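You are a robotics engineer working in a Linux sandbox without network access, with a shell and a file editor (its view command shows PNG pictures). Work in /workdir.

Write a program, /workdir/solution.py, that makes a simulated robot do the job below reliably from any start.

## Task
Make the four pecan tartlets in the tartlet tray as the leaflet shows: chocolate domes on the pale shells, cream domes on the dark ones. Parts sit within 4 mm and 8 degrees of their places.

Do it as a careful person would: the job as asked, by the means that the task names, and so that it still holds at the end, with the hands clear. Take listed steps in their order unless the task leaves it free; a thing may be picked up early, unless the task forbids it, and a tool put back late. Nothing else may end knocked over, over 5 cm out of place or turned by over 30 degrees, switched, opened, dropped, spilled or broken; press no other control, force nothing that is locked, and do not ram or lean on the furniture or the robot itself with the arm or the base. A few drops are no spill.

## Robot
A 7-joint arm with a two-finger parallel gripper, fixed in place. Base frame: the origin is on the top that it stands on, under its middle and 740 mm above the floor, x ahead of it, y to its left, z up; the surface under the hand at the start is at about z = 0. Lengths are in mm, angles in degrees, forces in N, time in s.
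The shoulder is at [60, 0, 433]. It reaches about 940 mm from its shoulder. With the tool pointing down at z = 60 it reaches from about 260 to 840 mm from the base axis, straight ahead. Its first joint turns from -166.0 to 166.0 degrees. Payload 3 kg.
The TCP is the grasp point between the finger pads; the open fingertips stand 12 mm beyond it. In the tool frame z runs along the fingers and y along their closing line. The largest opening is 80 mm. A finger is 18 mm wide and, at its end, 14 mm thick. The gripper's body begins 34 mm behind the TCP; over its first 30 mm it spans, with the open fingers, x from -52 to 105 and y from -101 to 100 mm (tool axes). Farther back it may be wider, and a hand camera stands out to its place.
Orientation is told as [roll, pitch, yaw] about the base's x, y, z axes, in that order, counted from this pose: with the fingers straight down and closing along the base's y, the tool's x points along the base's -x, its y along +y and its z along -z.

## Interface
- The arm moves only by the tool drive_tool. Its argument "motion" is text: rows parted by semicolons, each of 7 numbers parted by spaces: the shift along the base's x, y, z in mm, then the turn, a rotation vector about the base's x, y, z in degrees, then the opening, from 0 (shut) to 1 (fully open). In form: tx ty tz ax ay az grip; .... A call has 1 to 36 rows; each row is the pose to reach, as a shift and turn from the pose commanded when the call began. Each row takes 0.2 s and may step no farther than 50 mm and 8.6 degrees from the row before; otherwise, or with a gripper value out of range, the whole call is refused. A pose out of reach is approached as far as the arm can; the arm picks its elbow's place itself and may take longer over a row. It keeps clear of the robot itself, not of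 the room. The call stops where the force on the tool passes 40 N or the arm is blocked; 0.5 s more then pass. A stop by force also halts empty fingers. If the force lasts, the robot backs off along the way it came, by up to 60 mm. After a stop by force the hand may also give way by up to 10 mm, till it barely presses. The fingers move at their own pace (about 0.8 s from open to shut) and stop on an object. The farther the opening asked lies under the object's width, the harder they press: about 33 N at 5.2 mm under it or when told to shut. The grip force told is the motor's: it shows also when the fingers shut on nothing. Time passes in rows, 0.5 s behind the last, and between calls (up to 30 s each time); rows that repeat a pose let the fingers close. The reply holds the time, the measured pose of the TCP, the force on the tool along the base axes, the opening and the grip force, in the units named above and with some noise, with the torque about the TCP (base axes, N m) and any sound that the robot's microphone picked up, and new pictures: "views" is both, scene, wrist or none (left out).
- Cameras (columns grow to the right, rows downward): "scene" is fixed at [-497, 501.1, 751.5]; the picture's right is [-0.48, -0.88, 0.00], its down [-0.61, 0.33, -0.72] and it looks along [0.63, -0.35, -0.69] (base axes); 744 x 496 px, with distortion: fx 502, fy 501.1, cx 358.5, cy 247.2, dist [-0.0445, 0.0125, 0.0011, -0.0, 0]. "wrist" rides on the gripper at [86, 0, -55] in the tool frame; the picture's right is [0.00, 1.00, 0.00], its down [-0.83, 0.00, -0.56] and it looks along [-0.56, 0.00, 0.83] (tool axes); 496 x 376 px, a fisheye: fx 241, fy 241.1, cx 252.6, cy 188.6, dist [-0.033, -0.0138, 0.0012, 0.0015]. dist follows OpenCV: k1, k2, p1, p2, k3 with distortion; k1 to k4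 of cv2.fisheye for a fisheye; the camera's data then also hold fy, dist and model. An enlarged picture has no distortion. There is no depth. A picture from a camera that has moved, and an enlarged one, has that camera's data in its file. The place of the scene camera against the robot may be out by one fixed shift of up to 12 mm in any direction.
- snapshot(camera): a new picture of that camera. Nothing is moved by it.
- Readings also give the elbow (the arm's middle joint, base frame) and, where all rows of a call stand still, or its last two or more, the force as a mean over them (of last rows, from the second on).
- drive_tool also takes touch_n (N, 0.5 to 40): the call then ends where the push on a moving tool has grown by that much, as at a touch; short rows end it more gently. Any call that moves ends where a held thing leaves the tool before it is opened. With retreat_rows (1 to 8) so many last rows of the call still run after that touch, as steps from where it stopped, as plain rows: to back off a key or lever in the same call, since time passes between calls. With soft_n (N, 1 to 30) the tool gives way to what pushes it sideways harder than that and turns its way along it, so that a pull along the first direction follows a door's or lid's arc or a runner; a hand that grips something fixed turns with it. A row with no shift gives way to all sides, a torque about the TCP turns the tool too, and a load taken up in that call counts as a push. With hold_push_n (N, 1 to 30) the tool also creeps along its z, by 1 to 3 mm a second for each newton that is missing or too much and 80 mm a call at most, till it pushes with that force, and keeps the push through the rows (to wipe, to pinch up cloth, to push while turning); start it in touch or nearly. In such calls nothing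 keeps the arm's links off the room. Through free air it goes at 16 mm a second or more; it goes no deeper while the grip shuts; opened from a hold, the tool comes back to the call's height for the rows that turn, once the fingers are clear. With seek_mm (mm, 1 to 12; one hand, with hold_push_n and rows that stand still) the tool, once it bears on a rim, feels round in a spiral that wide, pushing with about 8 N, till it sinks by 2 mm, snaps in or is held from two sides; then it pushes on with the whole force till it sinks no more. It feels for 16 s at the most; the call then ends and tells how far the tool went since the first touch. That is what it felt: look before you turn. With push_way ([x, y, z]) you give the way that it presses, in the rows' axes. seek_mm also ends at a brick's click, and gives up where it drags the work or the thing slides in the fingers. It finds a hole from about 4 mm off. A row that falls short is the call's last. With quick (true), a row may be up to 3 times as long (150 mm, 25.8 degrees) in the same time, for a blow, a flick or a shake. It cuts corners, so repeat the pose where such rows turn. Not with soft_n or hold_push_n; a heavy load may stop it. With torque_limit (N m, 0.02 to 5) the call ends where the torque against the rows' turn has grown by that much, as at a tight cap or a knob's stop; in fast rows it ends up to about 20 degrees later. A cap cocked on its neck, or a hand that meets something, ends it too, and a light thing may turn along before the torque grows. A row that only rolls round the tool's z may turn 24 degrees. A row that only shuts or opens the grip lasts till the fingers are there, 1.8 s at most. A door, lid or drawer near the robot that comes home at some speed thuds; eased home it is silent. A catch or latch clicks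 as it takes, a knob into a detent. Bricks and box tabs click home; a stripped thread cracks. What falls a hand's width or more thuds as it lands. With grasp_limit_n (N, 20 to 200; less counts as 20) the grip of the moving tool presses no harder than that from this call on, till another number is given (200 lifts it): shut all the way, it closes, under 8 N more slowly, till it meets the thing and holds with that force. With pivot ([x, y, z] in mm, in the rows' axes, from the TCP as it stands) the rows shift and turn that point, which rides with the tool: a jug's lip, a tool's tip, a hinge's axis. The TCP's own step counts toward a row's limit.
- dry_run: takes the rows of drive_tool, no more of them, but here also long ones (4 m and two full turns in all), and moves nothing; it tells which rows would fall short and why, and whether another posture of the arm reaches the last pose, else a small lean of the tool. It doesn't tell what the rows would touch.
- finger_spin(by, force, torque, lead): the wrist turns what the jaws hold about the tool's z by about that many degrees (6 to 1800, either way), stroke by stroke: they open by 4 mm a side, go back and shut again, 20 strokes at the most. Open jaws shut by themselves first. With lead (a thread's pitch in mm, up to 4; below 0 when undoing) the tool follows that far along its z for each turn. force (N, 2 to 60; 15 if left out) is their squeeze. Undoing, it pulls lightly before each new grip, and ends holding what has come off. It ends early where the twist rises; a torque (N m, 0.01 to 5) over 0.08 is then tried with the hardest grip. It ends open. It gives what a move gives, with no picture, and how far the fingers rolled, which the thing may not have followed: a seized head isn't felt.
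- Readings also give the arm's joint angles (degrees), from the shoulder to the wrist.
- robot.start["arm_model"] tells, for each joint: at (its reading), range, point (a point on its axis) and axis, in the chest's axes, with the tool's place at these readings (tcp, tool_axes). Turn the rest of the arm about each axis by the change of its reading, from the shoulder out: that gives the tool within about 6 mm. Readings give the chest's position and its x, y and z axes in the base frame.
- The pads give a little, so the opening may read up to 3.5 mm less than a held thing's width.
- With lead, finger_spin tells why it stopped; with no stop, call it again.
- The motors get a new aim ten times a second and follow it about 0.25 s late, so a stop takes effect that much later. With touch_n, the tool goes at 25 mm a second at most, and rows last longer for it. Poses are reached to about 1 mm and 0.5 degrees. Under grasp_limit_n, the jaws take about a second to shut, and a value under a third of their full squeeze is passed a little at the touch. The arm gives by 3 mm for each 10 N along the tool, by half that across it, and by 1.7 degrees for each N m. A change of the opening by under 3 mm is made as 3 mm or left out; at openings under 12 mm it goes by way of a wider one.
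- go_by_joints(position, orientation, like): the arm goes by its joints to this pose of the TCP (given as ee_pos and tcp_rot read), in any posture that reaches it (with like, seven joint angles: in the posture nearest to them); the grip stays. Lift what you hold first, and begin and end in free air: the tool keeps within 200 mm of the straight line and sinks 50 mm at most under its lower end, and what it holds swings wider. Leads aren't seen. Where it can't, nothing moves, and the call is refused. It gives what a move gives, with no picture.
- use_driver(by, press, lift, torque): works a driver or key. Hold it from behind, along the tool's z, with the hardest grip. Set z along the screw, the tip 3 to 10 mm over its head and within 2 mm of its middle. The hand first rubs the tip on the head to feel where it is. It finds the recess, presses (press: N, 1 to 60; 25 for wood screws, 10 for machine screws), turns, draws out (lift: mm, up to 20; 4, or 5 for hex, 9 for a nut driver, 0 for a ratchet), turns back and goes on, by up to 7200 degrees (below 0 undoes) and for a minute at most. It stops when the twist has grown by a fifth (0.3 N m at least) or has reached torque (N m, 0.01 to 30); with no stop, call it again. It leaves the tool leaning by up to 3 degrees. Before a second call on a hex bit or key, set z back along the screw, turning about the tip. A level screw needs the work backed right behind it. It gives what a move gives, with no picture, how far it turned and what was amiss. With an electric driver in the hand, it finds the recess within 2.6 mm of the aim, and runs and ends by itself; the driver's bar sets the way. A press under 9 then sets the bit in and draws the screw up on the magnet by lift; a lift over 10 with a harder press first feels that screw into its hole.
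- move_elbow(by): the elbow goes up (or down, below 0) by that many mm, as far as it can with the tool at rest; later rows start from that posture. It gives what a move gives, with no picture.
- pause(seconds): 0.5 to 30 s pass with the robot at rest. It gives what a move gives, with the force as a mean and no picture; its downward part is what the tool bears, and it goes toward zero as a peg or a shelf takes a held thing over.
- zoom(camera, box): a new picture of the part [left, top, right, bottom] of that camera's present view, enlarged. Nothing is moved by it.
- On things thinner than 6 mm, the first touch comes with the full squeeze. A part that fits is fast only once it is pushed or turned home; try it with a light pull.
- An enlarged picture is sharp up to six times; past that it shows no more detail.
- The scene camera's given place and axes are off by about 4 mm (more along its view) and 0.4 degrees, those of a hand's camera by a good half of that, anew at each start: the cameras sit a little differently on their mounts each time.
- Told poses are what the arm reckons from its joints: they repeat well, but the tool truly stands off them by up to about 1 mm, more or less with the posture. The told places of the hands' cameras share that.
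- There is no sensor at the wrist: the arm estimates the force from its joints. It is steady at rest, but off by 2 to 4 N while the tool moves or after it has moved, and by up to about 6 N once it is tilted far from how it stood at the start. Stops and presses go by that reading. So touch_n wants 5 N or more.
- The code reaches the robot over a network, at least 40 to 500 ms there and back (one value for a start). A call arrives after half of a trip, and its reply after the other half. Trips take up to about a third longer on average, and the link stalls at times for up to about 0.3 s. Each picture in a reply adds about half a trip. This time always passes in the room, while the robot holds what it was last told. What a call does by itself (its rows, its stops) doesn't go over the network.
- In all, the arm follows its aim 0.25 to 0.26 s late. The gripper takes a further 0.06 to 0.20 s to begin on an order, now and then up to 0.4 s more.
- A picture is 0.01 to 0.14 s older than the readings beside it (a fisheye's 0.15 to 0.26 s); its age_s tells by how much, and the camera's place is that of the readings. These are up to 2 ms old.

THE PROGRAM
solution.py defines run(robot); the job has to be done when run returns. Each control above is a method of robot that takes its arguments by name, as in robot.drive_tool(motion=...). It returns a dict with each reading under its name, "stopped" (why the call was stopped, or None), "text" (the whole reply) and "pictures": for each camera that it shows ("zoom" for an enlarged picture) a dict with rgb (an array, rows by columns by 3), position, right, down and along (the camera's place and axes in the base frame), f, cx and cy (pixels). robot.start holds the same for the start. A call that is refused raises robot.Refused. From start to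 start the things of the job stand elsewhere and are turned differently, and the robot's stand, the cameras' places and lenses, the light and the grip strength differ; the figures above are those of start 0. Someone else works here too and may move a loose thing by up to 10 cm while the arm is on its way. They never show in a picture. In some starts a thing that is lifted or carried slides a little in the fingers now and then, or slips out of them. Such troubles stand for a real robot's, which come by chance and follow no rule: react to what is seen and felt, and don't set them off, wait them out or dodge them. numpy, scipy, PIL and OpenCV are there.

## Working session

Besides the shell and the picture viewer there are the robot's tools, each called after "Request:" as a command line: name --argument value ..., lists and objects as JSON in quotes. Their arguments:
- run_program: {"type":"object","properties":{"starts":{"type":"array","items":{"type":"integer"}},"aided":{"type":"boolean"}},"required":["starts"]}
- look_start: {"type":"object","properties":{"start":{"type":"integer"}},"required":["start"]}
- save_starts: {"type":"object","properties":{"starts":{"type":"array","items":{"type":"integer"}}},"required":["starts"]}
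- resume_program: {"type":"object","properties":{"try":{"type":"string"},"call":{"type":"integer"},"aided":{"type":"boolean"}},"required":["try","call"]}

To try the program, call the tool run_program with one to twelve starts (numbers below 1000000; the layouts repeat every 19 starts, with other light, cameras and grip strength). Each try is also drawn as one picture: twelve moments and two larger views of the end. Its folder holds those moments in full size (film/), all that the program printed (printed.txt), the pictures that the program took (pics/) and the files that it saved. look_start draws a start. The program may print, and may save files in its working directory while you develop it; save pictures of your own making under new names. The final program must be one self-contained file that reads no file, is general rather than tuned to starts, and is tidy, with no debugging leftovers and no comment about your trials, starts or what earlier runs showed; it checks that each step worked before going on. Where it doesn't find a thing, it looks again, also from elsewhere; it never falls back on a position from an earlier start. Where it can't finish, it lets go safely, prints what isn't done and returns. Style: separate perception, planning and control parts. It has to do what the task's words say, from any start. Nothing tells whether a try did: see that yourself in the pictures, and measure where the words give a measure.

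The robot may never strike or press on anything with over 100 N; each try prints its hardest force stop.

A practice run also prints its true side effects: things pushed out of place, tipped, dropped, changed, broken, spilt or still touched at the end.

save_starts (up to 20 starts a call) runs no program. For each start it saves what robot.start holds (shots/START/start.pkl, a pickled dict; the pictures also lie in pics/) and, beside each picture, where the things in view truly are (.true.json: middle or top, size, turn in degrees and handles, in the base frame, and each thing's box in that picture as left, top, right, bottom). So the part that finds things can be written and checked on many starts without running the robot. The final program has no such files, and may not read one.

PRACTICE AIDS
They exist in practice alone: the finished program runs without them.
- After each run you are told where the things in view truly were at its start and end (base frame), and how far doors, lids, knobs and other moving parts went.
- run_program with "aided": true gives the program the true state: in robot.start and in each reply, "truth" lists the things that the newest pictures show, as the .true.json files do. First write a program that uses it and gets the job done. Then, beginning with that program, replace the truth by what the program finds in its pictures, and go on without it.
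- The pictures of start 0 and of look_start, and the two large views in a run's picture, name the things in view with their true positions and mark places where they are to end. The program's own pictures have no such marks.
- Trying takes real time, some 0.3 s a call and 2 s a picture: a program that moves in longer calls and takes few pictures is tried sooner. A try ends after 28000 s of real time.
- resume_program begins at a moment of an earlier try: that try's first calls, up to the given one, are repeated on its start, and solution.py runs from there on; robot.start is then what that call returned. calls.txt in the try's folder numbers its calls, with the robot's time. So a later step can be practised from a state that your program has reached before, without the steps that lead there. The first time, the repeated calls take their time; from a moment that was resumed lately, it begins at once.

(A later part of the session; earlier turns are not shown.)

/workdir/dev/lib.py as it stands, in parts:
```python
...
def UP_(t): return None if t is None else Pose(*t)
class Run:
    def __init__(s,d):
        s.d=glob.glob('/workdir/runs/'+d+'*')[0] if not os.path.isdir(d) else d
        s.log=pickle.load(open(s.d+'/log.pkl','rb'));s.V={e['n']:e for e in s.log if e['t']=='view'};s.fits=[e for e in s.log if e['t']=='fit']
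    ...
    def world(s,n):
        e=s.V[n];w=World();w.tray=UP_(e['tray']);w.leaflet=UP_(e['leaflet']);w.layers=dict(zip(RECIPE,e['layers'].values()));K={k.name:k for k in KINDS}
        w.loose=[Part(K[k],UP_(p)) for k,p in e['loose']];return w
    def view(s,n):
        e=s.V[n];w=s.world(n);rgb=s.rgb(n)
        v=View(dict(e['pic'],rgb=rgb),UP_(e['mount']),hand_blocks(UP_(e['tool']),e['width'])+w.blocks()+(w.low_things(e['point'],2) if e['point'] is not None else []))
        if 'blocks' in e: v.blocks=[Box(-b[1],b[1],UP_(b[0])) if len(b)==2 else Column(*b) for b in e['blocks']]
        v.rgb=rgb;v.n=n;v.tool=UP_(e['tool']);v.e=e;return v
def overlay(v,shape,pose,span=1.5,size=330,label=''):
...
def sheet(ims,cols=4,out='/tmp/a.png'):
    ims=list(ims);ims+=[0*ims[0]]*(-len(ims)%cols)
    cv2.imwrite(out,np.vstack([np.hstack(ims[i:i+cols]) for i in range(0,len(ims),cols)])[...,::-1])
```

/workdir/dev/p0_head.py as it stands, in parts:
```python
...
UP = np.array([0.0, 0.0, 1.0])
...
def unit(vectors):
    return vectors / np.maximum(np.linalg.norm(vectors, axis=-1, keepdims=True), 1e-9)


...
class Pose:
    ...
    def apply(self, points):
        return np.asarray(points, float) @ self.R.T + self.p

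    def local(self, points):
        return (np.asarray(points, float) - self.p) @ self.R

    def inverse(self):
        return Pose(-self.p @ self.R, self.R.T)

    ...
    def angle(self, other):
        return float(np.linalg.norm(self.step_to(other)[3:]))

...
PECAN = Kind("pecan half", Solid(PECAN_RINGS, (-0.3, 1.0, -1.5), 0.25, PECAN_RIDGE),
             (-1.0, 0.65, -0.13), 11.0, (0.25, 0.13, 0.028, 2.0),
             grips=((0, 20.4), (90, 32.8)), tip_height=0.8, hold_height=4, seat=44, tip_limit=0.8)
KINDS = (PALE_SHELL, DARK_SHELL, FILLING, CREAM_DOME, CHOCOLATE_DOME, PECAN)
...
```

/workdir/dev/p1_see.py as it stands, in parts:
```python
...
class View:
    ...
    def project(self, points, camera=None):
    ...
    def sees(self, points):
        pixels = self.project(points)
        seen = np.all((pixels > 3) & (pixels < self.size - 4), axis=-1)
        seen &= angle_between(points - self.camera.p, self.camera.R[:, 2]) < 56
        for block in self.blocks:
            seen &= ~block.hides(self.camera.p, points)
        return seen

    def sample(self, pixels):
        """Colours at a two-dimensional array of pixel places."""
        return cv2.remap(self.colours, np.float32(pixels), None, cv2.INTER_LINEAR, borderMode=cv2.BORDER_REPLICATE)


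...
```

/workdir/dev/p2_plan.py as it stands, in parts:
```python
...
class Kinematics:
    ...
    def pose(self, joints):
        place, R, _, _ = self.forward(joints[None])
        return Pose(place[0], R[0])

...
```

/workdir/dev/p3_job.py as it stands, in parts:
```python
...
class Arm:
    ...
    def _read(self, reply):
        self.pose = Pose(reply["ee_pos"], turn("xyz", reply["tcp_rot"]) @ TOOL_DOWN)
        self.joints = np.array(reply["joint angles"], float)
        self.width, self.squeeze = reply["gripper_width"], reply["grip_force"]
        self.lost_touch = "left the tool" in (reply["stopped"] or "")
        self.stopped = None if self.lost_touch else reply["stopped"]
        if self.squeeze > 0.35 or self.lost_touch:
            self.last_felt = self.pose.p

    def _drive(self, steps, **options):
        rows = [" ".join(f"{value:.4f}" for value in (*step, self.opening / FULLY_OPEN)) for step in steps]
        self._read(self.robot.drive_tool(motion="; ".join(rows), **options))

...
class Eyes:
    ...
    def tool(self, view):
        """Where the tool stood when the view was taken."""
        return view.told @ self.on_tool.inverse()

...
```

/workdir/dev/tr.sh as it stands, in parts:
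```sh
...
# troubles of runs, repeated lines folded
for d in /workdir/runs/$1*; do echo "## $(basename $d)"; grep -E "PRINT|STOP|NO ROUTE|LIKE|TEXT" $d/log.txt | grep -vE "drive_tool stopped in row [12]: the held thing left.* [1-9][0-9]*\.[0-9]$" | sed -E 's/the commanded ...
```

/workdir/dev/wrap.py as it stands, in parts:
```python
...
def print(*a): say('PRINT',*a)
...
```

View /tmp/a.png

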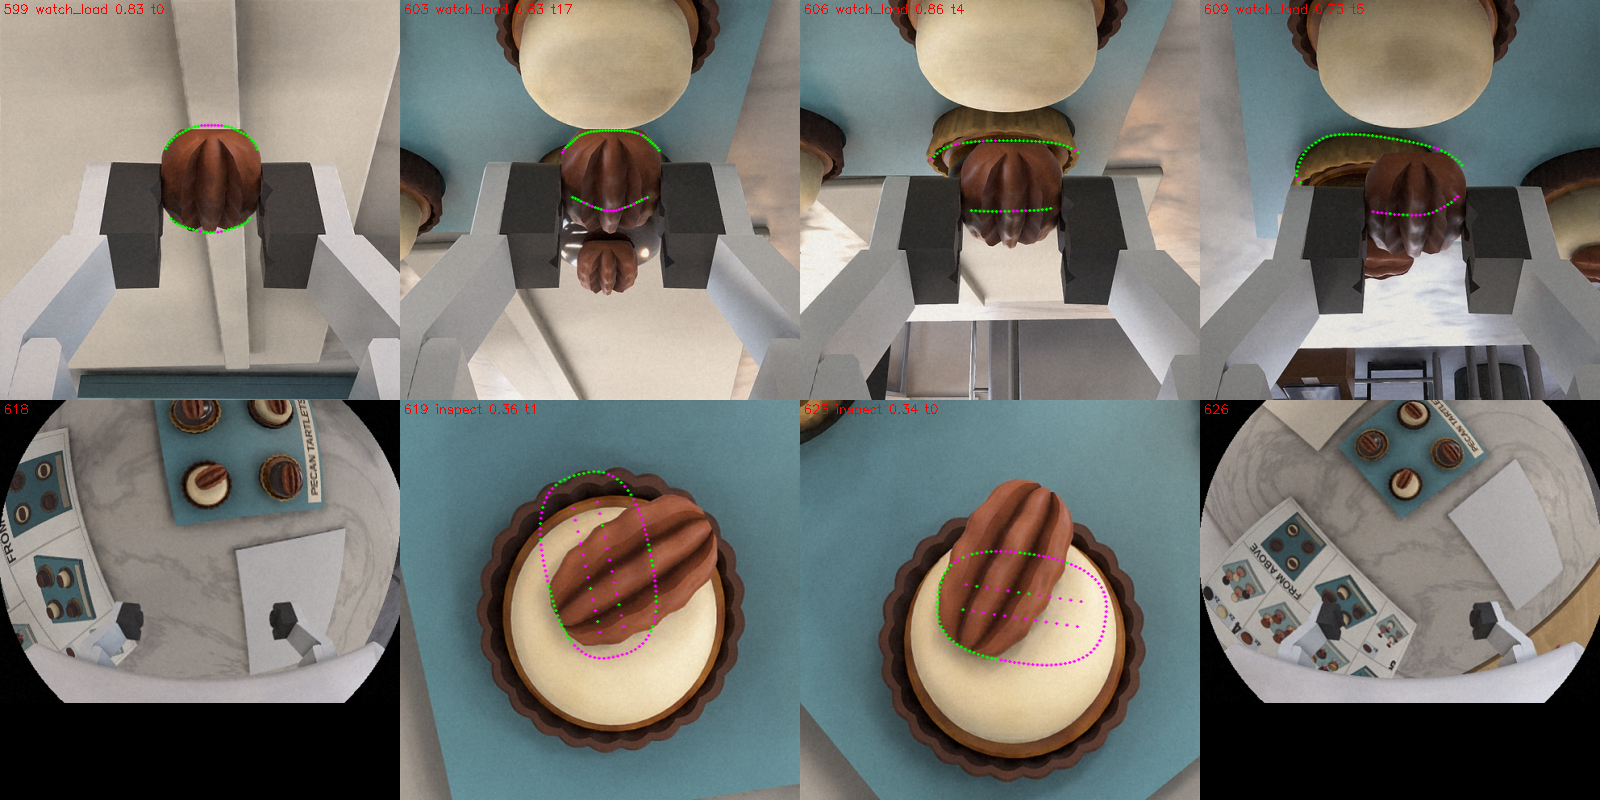

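```bash
cd /workdir/dev; grep -E "watch_load|inspect|PRINT|GRIP|grasps" ../runs/031_start17/log.txt | sed -n '/^\[53[0-9]\]/,$p' | cut -c1-170 | head -40; python - <<'E'
from lib import *
for d in sorted(glob.glob('/workdir/runs/02[6-9]_*')+glob.glob('/workdir/runs/031_*')):
    L=open(d+'/log.txt').read().split('\n');ns=[int(l[1:l.index(']')]) for l in L if 'slipped' in l]
    if not ns: continue
    R=Run(d);C={e['n']:e for e in R.log if e['t']=='call'}
    for n in ns:
        e=R.V[n];W=R.world(n);g=max(m for m in C if m<n and C[m]['k']=='drive_tool' and C[m]['kw']['motion'].count(';')==1)
        felt=max(m for m in C if m<=n and C[m]['r'].get('grip_force',0)>0.35);nx=min(m for m in C if m>felt and 'ee_pos' in C[m]['r'])
        p0,p1=np.array(C[felt]['r']['ee_pos']),np.array(C[nx]['r']['ee_pos'])
        print(d[-11:],n,e['load'][0][:9],'t %.1f-%.1f'%(C[felt]['r']['clock']-C[g]['r']['clock'],C[nx]['r']['clock']-C[g]['r']['clock']),C[nx]['k'][:5],'from grip %.0f-%.0f'%(np.linalg.norm((p0-C[g]['r']['ee_pos'])[:2]),np.linalg.norm((p1-C[g]['r']['ee_pos'])[:2])),'to tray %.0f-%.0f'%(np.linalg.norm((p0-W.tray.p)[:2]),np.linalg.norm((p1-W.tray.p)[:2])))
E
```

```text
[530] GRIP True 32.0>31.9/0.9 31.3>31.5/3.2
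[532] watch_load 1 sup 0.88/0.88 at [197.  -51.4  42.3] tilt 1.3 d 0.9/1.4 err [0.9 0.5 1.3] T 0 dyaw -0.2 F2.7
[535] watch_load 1 sup 1.00/1.00 at [185.7  89.9  62. ] tilt 34.9 d 1.0/33.6 err [-2.2  1.1 -0.9] T 0 dyaw 0.6 F3.0
[538] watch_load 1 sup 0.99/0.99 at [187.6  89.8  66.1] tilt 27.5 d 0.5/2.3 err [-2.7  0.9 -0.4] T 5 dyaw 0.1 F2.7
[549] inspect 1 sup 1.00/1.00 at [188.6  90.2  45. ] tilt 4.7 d 1.4/4.7 err [0.  1.2 1. ] T 0 dyaw 0.1 off [-0.7  3.9  1. ] yaw -0.1 pecan half (45, -34) 
[554] inspect 2 sup 0.96/0.92 at [188.7  90.1  45.8] tilt 4.3 d 2.0/4.4 err [0.1 1.  1.8] T 0 dyaw -0.1 off [-0.9  3.8  1.8] yaw -0.3 pecan half (45, -34) 
[554] PRINT a pecan half sits 3.9 mm and 4 degrees off its place
[559] == grasps pecan half [189.  90.  46.] 29 [  18   36  -10  154 -130  -13  -38] lean 15 w 32.8 cost 7.0
[571] GRIP True 31.9>31.9/1.4
[573] watch_load 1 sup 0.96/0.96 at [188.8  89.1  62.5] tilt 2.4 d 0.8/2.5 err [-0.4  0.1  0.5] T 2 dyaw 0.2 F1.5
[576] watch_load 1 sup 0.92/0.92 at [185.4  89.3  62.2] tilt 3.6 d 0.5/1.2 err [-0.9  0.3  0.2] T 2 dyaw 0.2 F1.4
[587] inspect 1 sup 0.99/0.99 at [186.4  89.3  44.9] tilt 4.8 d 1.5/4.8 err [0.8 1.3 0.9] T 0 dyaw 0.1 off [0.1 1.7 0.9] yaw -0.1 pecan half (45, -34) 
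[592] == grasps pecan half [ 202. -126.   14.] 41 [ -18   37  -24  152 -128   -6  -92] lean 15 w 32.8 cost 4.6
[609] GRIP True 32.3>32.1/1.0 31.5>31.6/2.2
[611] watch_load 1 sup 1.00/1.00 at [ 201.9 -125.7   41.2] tilt 0.1 d 0.9/0.0 err [0.9 0.3 1.2] T 0 dyaw 0.3 F2.4
[614] watch_load 1 sup 1.00/1.00 at [190.  179.3  62.6] tilt 0.7 d 0.3/0.6 err [0.  0.3 0.6] T 0 dyaw 0.1 F2.3
[625] inspect 1 sup 1.00/1.00 at [188.7 180.6  45.2] tilt 3.4 d 2.2/3.4 err [-0.4  1.8  1.1] T 0 dyaw -0.3 off [-1.4 -1.   1.1] yaw -0.7 pecan half (-45, -34) 
[629] == grasps pecan half [ 207. -199.   14.] 179 [-15  34 -17 153 125  11 -73] lean 0 w 20.4 cost 3.7
[641] GRIP True 19.2>19.3/3.0
[643] watch_load 1 sup 0.84/0.84 at [ 207.2 -199.5   42.4] tilt 0.1 d 1.4/0.1 err [0.2 0.5 1.4] T 0 dyaw -1.2 F2.5
[647] watch_load 1 sup 1.00/1.00 at [275.4  85.3  63. ] tilt 0.3 d 0.3/0.0 err [-0.6  0.3  1. ] T 1 dyaw -0.9 F2.8
[658] inspect 1 sup 0.99/0.99 at [275.8  85.8  44.7] tilt 0.8 d 2.3/1.0 err [-0.2  1.9  0.7] T 0 dyaw -0.3 off [-0.6  0.3  0.7] yaw 0.4 pecan half (45, 56) 
[663] == grasps pecan half [ 212. -274.   14.] 225 [ -77   29   11  156    0    8 -157] lean 15 w 20.4 cost 2.9
[674] GRIP True 19.7>19.6/1.7
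[676] watch_load 1 sup 0.79/0.79 at [ 210.7 -273.1   41.8] tilt 2.0 d 0.8/2.2 F1.9
[680] watch_load 1 sup 0.84/0.84 at [279.8 176.4  60.6] tilt 0.4 d 2.5/38.7 F1.2
[683] watch_load 1 sup 0.42/0.42 at [280.7 175.2  63.9] tilt 3.3 d 1.7/2.9 F1.6
[694] inspect 1 sup 1.00/1.00 at [279.6 174.5  44.3] tilt 0.8 d 1.1/38.4 off [ 0.6 -0.   0.3] yaw 38.7 pecan half (-45, 56) 
[698] inspect 2 sup 1.00/1.00 at [279.5 174.4  44.9] tilt 0.6 d 1.3/38.6 off [ 0.7 -0.1  0.9] yaw 38.8 pecan half (-45, 56) 
[698] PRINT a pecan half sits 0.9 mm and 39 degrees off its place
[702] == grasps pecan half [279. 174.  45.] 257 [  29   30   -4  147 -127   -2   26] lean 0 w 20.4 cost 3.9
[719] GRIP True 20.0>19.8/0.9 18.2>19.1/4.9
[721] watch_load 1 sup 1.00/1.00 at [278.8 174.5  62.9] tilt 0.1 d 0.5/0.1 F5.3
[724] watch_load 1 sup 1.00/1.00 at [279.8 174.9  62.6] tilt 0.3 d 0.3/0.2 F4.9
[735] inspect 1 sup 0.99/0.99 at [279.8 175.9  44.4] tilt 1.6 d 1.4/1.6 off [-0.6  0.   0.4] yaw 0.3 pecan half (-45, 56) 
[739] inspect 1 sup 0.99/0.99 at [279.8 175.7  44.3] tilt 0.5 d 0.5/0.7 off [-0.5  0.   0.3] yaw 0.5 pecan half (-45, 56) 
[743] inspect 1 sup 0.97/0.97 at [275.6  85.7  44.8] tilt 0.6 d 1.0/0.8 err [-0.4  1.7  0.8] T 0 dyaw -0.3 off [-0.5  0.3  0.8] yaw 0.4 pecan half (45, 56) 
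[747] inspect 1 sup 1.00/1.00 at [188.7 180.7  45.2] tilt 3.3 d 2.0/3.3 err [-0.5  1.9  1.2] T 0 dyaw -0.3 off [-1.4 -1.   1.2] yaw -0.6 pecan half (-45, -34) 
[751] inspect 1 sup 1.00/1.00 at [186.2  89.7  44.4] tilt 1.3 d 1.0/1.3 err [0.3 1.8 0.4] T 0 dyaw -0.0 off [-0.5  1.1  0.4] yaw -0.3 pecan half (45, -34) 
/026_start3 579 pecan hal t 1.7-4.9 go_by from grip 1-155 to tray 357-226
/026_start6 432 cream dom t 2.1-4.6 go_by from grip 0-92 to tray 537-493
/027_start2 462 pecan hal t 0.0-1.6 drive from grip 0-0 to tray 211-211
/027_start5 206 filling d t 2.0-3.8 go_by from grip 0-207 to tray 281-79
/027_start5 558 pecan hal t 1.6-3.3 go_by from grip 1-39 to tray 338-306
/027_start5 583 pecan hal t 1.8-4.5 go_by from grip 1-198 to tray 313-164
029_start12 63 pale shel t 0.0-1.5 drive from grip 0-0 to tray 192-192
029_start14 362 cream dom t 1.8-4.8 go_by from grip 1-314 to tray 472-193
029_start16 117 dark shel t 2.1-4.2 go_by from grip 0-114 to tray 279-193
029_start16 227 pale shel t 0.0-1.6 drive from grip 0-1 to tray 570-570
029_start16 288 filling d t 0.0-1.6 drive from grip 0-1 to tray 202-202
029_start17 193 filling d t 0.0-2.3 drive from grip 0-0 to tray 213-213
031_start14 273 filling d t 2.0-4.5 go_by from grip 0-188 to tray 350-174
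031_start16 331 filling d t 2.0-4.7 go_by from grip 0-233 to tray 488-334
031_start17 211 filling d t 2.3-6.0 go_by from grip 0-21 to tray 213-192
```

```bash
cd /workdir/dev; cat > t_same.py <<'E'
from lib import *
K={k.name:k for k in KINDS}
def likeness(a,b,kind,pose):
    """a,b views; pose in tool frame"""
    eye=a.tool.local(a.camera.p);pts=pose.apply(kind.shape.points)
    hull=cv2.convexHull(np.float32(a.project(a.tool.apply(pts))))[:,0];c=hull.mean(0)
    mid=pose.apply(kind.shape.height/2*UP);al=unit(mid-eye);r=unit(np.cross(al,[0,1,0]));t=np.arange(-30,30,0.4)
    grid=mid+t[:,None,None]*r+t[None,:,None]*np.cross(al,r)
    pa,pb=a.project(a.tool.apply(grid)),b.project(b.tool.apply(grid))
    m=np.zeros(a.colours.shape[:2],np.uint8);cv2.fillConvexPoly(m,np.int32(hull),1)
    inside=(cv2.remap(m,np.float32(pa),None,cv2.INTER_NEAREST)>0)&a.sees(a.tool.apply(grid-8*al))
    inside=ndimage.binary_erosion(inside,iterations=3)
    out=[]
    for s1,s2 in ((1,4),(1.5,8)):
        f=[]
        for v,p in ((a,pa),(b,pb)):
            x=v.sample(p)[...,0];w=np.float32(inside)
            g=lambda s:ndimage.gaussian_filter(x*w,s)/np.maximum(ndimage.gaussian_filter(w,s),1e-3)
            f.append((g(s1)-g(s2))[inside])
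        out.append(np.corrcoef(*f)[0,1])
    return out
rows=[]
for d in sorted(sum([glob.glob('/workdir/runs/%s_*'%a) for a in sys.argv[1:]],[])):
    R=Run(d);first=None
    for f in R.fits:
        if f['who']!='watch_load': first=None;continue
        kind=K[f['kind'][0]];v=R.view(f['views'][-1]);t=f['truth'];tc=t and v.tool.local(t['centre'])
        if first is None: first=(v,v.tool.inverse()@UP_(f['pose']),tc);continue
        now=v.tool.inverse()@UP_(f['pose']);c=likeness(first[0],v,kind,first[1])
        tilt_if_same=(v.tool@first[1]).tilt
        rows.append((kind.name,d[-11:],v.n,*c,np.linalg.norm(now.apply(5*UP)-first[1].apply(5*UP)),now.angle(first[1]),np.linalg.norm(tc-first[2]) if t and first[2] is not None else -1,(t.get('tilt') or 0)-tilt_if_same if t else -99))
pickle.dump(rows,open('/tmp/same.pkl','wb'))
for k in KINDS:
    x=np.array([r[3:5] for r in rows if r[0]==k.name]);print(k.name,len(x),np.round(np.percentile(x,[0,5,25,50],axis=0).T,2).tolist())
for r in rows:
    if r[5]>2.5 or r[6]>6 or r[7]>2.5 or 90>abs(r[8])>6 or (r[0]=='pecan half' and r[3]<0.6): print(r[0][:7],*r[1:3],'ncc %.2f %.2f fit %.1f/%.0f true %.1f/%.0f'%r[3:])
E
python t_same.py 026 027 029 031
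```

```text
pale shell 54 [[nan, nan, nan, nan], [nan, nan, nan, nan]]
dark shell 56 [[-0.04, 0.36, 0.48, 0.67], [-0.17, 0.35, 0.63, 0.77]]
filling disc 124 [[-0.38, 0.07, 0.54, 0.68], [-0.23, 0.01, 0.44, 0.6]]
cream dome 78 [[nan, nan, nan, nan], [nan, nan, nan, nan]]
chocolate dome 55 [[0.1, 0.26, 0.39, 0.43], [0.14, 0.33, 0.53, 0.6]]
pecan half 130 [[-0.01, 0.24, 0.77, 0.85], [-0.24, 0.29, 0.81, 0.89]]
pecan h 026_start20 515 ncc 0.28 0.45 fit 0.5/10 true 1.3/-1
pecan h 026_start20 518 ncc 0.29 0.46 fit 0.6/10 true 1.9/-1
pecan h 026_start20 770 ncc 0.80 0.87 fit 2.2/11 true 1.1/-1
pecan h 026_start20 773 ncc 0.80 0.86 fit 2.1/22 true 1.5/-2
chocola /026_start3 526 ncc 0.60 0.79 fit 1.9/5 true 1.1/7
pecan h /026_start3 579 ncc 0.17 0.18 fit 1.0/2 true -1.0/-99
chocola /026_start4 523 ncc 0.53 0.68 fit 0.9/2 true 1.3/10
cream d /026_start6 432 ncc 0.02 0.06 fit 6.7/2 true -1.0/-99
pecan h /026_start6 503 ncc 0.33 0.48 fit 0.4/0 true 0.4/-0
pecan h /026_start6 532 ncc 0.84 0.91 fit 0.7/17 true 0.7/-1
pecan h /026_start6 535 ncc 0.87 0.93 fit 0.6/17 true 1.1/-0
pecan h /027_start2 462 ncc -0.01 -0.04 fit 2.8/21 true -1.0/-99
pecan h /027_start2 513 ncc 0.54 0.38 fit 0.3/2 true 0.5/-4
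pecan h /027_start2 576 ncc 0.09 0.40 fit 0.6/5 true 0.8/2
chocola /027_start3 403 ncc 0.32 0.46 fit 0.6/4 true 1.1/10
pecan h /027_start3 595 ncc 0.54 0.32 fit 0.2/2 true 0.6/-5
pecan h /027_start3 624 ncc 0.37 0.45 fit 2.5/18 true -1.0/-99
pecan h /027_start3 628 ncc 0.41 0.49 fit 2.0/17 true -1.0/-99
filling /027_start5 206 ncc -0.16 -0.23 fit 8.9/3 true -1.0/-99
pecan h /027_start5 558 ncc -0.01 -0.24 fit 7.6/3 true -1.0/-99
pecan h /027_start5 583 ncc 0.07 0.17 fit 1.5/16 true -1.0/-99
pecan h /027_start5 608 ncc 0.35 0.57 fit 1.2/1 true 3.4/177
pecan h /027_start5 640 ncc 0.96 0.96 fit 1.2/8 true -1.0/-99
pecan h /027_start5 646 ncc 0.96 0.96 fit 1.7/25 true -1.0/-99
pecan h /027_start9 505 ncc 0.93 0.96 fit 4.3/22 true 1.2/1
pecan h /027_start9 508 ncc 0.92 0.96 fit 4.4/41 true 0.8/0
pecan h /027_start9 511 ncc 0.93 0.97 fit 7.1/42 true 1.5/0
pecan h 029_start12 565 ncc 0.26 0.27 fit 1.3/15 true 5.6/4
pecan h 029_start12 568 ncc 0.22 0.25 fit 6.9/21 true 5.3/4
pecan h 029_start12 571 ncc 0.23 0.15 fit 6.8/20 true 5.4/-4
pecan h 029_start12 604 ncc 0.77 0.78 fit 5.4/5 true -1.0/-99
pecan h 029_start13 531 ncc 0.75 0.81 fit 1.7/15 true 1.3/-0
pecan h 029_start13 534 ncc 0.75 0.77 fit 1.9/15 true 1.3/-0
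chocola 029_start16 455 ncc 0.53 0.65 fit 1.5/12 true 0.6/11
chocola 029_start16 458 ncc 0.56 0.68 fit 1.8/12 true 1.0/11
cream d 029_start17 550 ncc 0.54 0.64 fit 2.6/2 true 1.0/-2
filling 029_start18 216 ncc 0.73 0.53 fit 0.2/0 true 3.4/0
cream d 029_start18 359 ncc 0.66 0.62 fit 0.3/1 true 2.7/-0
pecan h 031_start14 565 ncc 0.78 0.83 fit 1.5/43 true 0.2/-0
pecan h 031_start14 570 ncc 0.63 0.60 fit 1.4/45 true 1.1/0
pecan h 031_start14 603 ncc 0.77 0.81 fit 2.1/17 true -1.0/-99
pecan h 031_start14 606 ncc 0.74 0.78 fit 4.1/82 true -1.0/-99
pecan h 031_start14 609 ncc 0.79 0.80 fit 10.3/68 true -1.0/-99
pecan h 031_start16 660 ncc 0.78 0.76 fit 2.0/32 true 0.8/-2
pecan h 031_start16 663 ncc 0.66 0.69 fit 2.9/36 true 1.0/-2
pecan h 031_start16 666 ncc 0.68 0.70 fit 1.9/12 true 1.0/2
filling 031_start17 243 ncc 0.64 0.59 fit 3.0/1 true 1.1/0
pecan h 031_start17 535 ncc 0.96 0.97 fit 3.6/34 true 0.7/-1
pecan h 031_start17 538 ncc 0.96 0.96 fit 3.8/31 true 0.5/1
pecan h 031_start17 680 ncc 0.78 0.80 fit 2.6/39 true -1.0/-99
pecan h 031_start17 683 ncc 0.89 0.89 fit 0.8/39 true -1.0/-99
pecan h /031_start5 569 ncc 0.70 0.72 fit 5.9/6 true 1.1/-4
numpy/lib/_function_base_impl.py:571: RuntimeWarning: Mean of empty slice.
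  avg = a.mean(axis, **keepdims_kw)
numpy/_core/_methods.py:136: RuntimeWarning: invalid value encountered in divide
  ret = um.true_divide(
numpy/lib/_function_base_impl.py:3057: RuntimeWarning: Degrees of freedom <= 0 for slice
  c = cov(x, y, rowvar, dtype=dtype)
numpy/lib/_function_base_impl.py:2914: RuntimeWarning: divide by zero encountered in divide
  c *= np.true_divide(1, fact)
numpy/lib/_function_base_impl.py:2914: RuntimeWarning: invalid value encountered in multiply
  c *= np.true_divide(1, fact)
```

```bash
cd /workdir/dev; python - <<'E'
from lib import *
K={k.name:k for k in KINDS};top=[];bot=[]
for d,n in (('026_start20',515),('026_start6',503),('027_start2',576),('027_start3',595),('027_start3',624),('029_start12',565)):
    R=Run(d);F=R.fits;i=[j for j,f in enumerate(F) if f['views'][-1]==n][0];j=i
    while F[j-1]['who']=='watch_load': j-=1
    for L,f in ((top,F[j]),(bot,F[i])): L.append(overlay(R.view(f['views'][-1]),PECAN.shape,UP_(f['pose']),size=260,label=d[-7:]))
sheet(top+bot,6)
E
```

```text
Traceback (most recent call last):
  File "<stdin>", line 4, in <module>
IndexError: list index out of range
```

View /tmp/a.png

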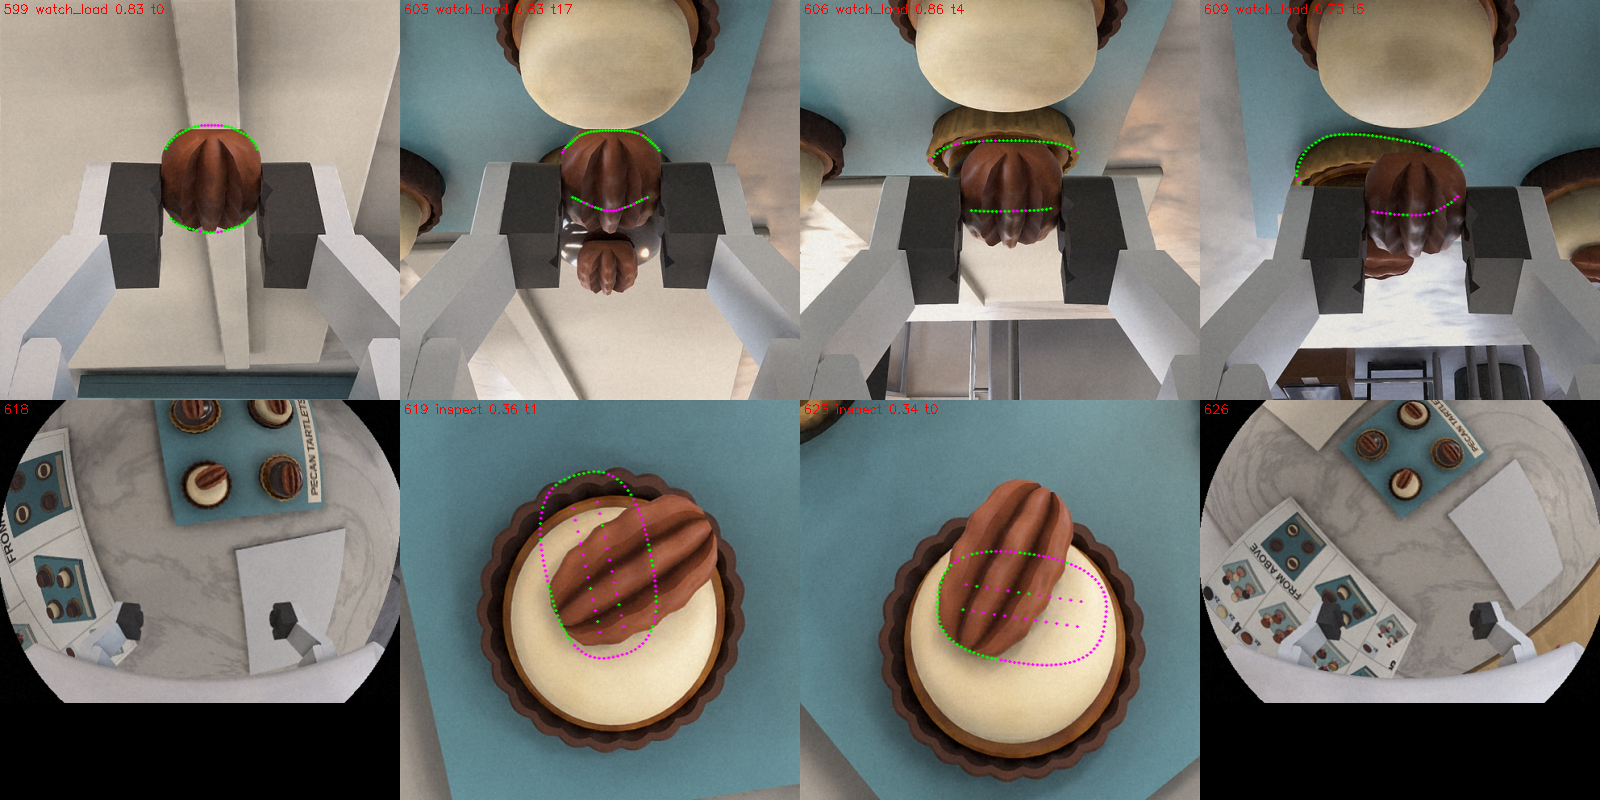

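```bash
cd /workdir/dev; sed -i "s|s.d=glob.glob('/workdir/runs/'+d+'\*')\[0\] if|s.d=sorted(glob.glob('/workdir/runs/'+d+'*'))[0] if|" lib.py; python - <<'E'
from lib import *
K={k.name:k for k in KINDS};top=[];bot=[]
for d,n in (('026_start20',515),('026_start6',503),('027_start2',576),('027_start3',595),('027_start3',624),('029_start12',565)):
    R=Run(d);F=R.fits;i=[j for j,f in enumerate(F) if f['views'][-1]==n][0];j=i
    while F[j-1]['who']=='watch_load': j-=1
    for L,f in ((top,F[j]),(bot,F[i])): L.append(overlay(R.view(f['views'][-1]),PECAN.shape,UP_(f['pose']),size=260,label=d[-7:]))
sheet(top+bot,6)
E
```

```text
(no output)
```

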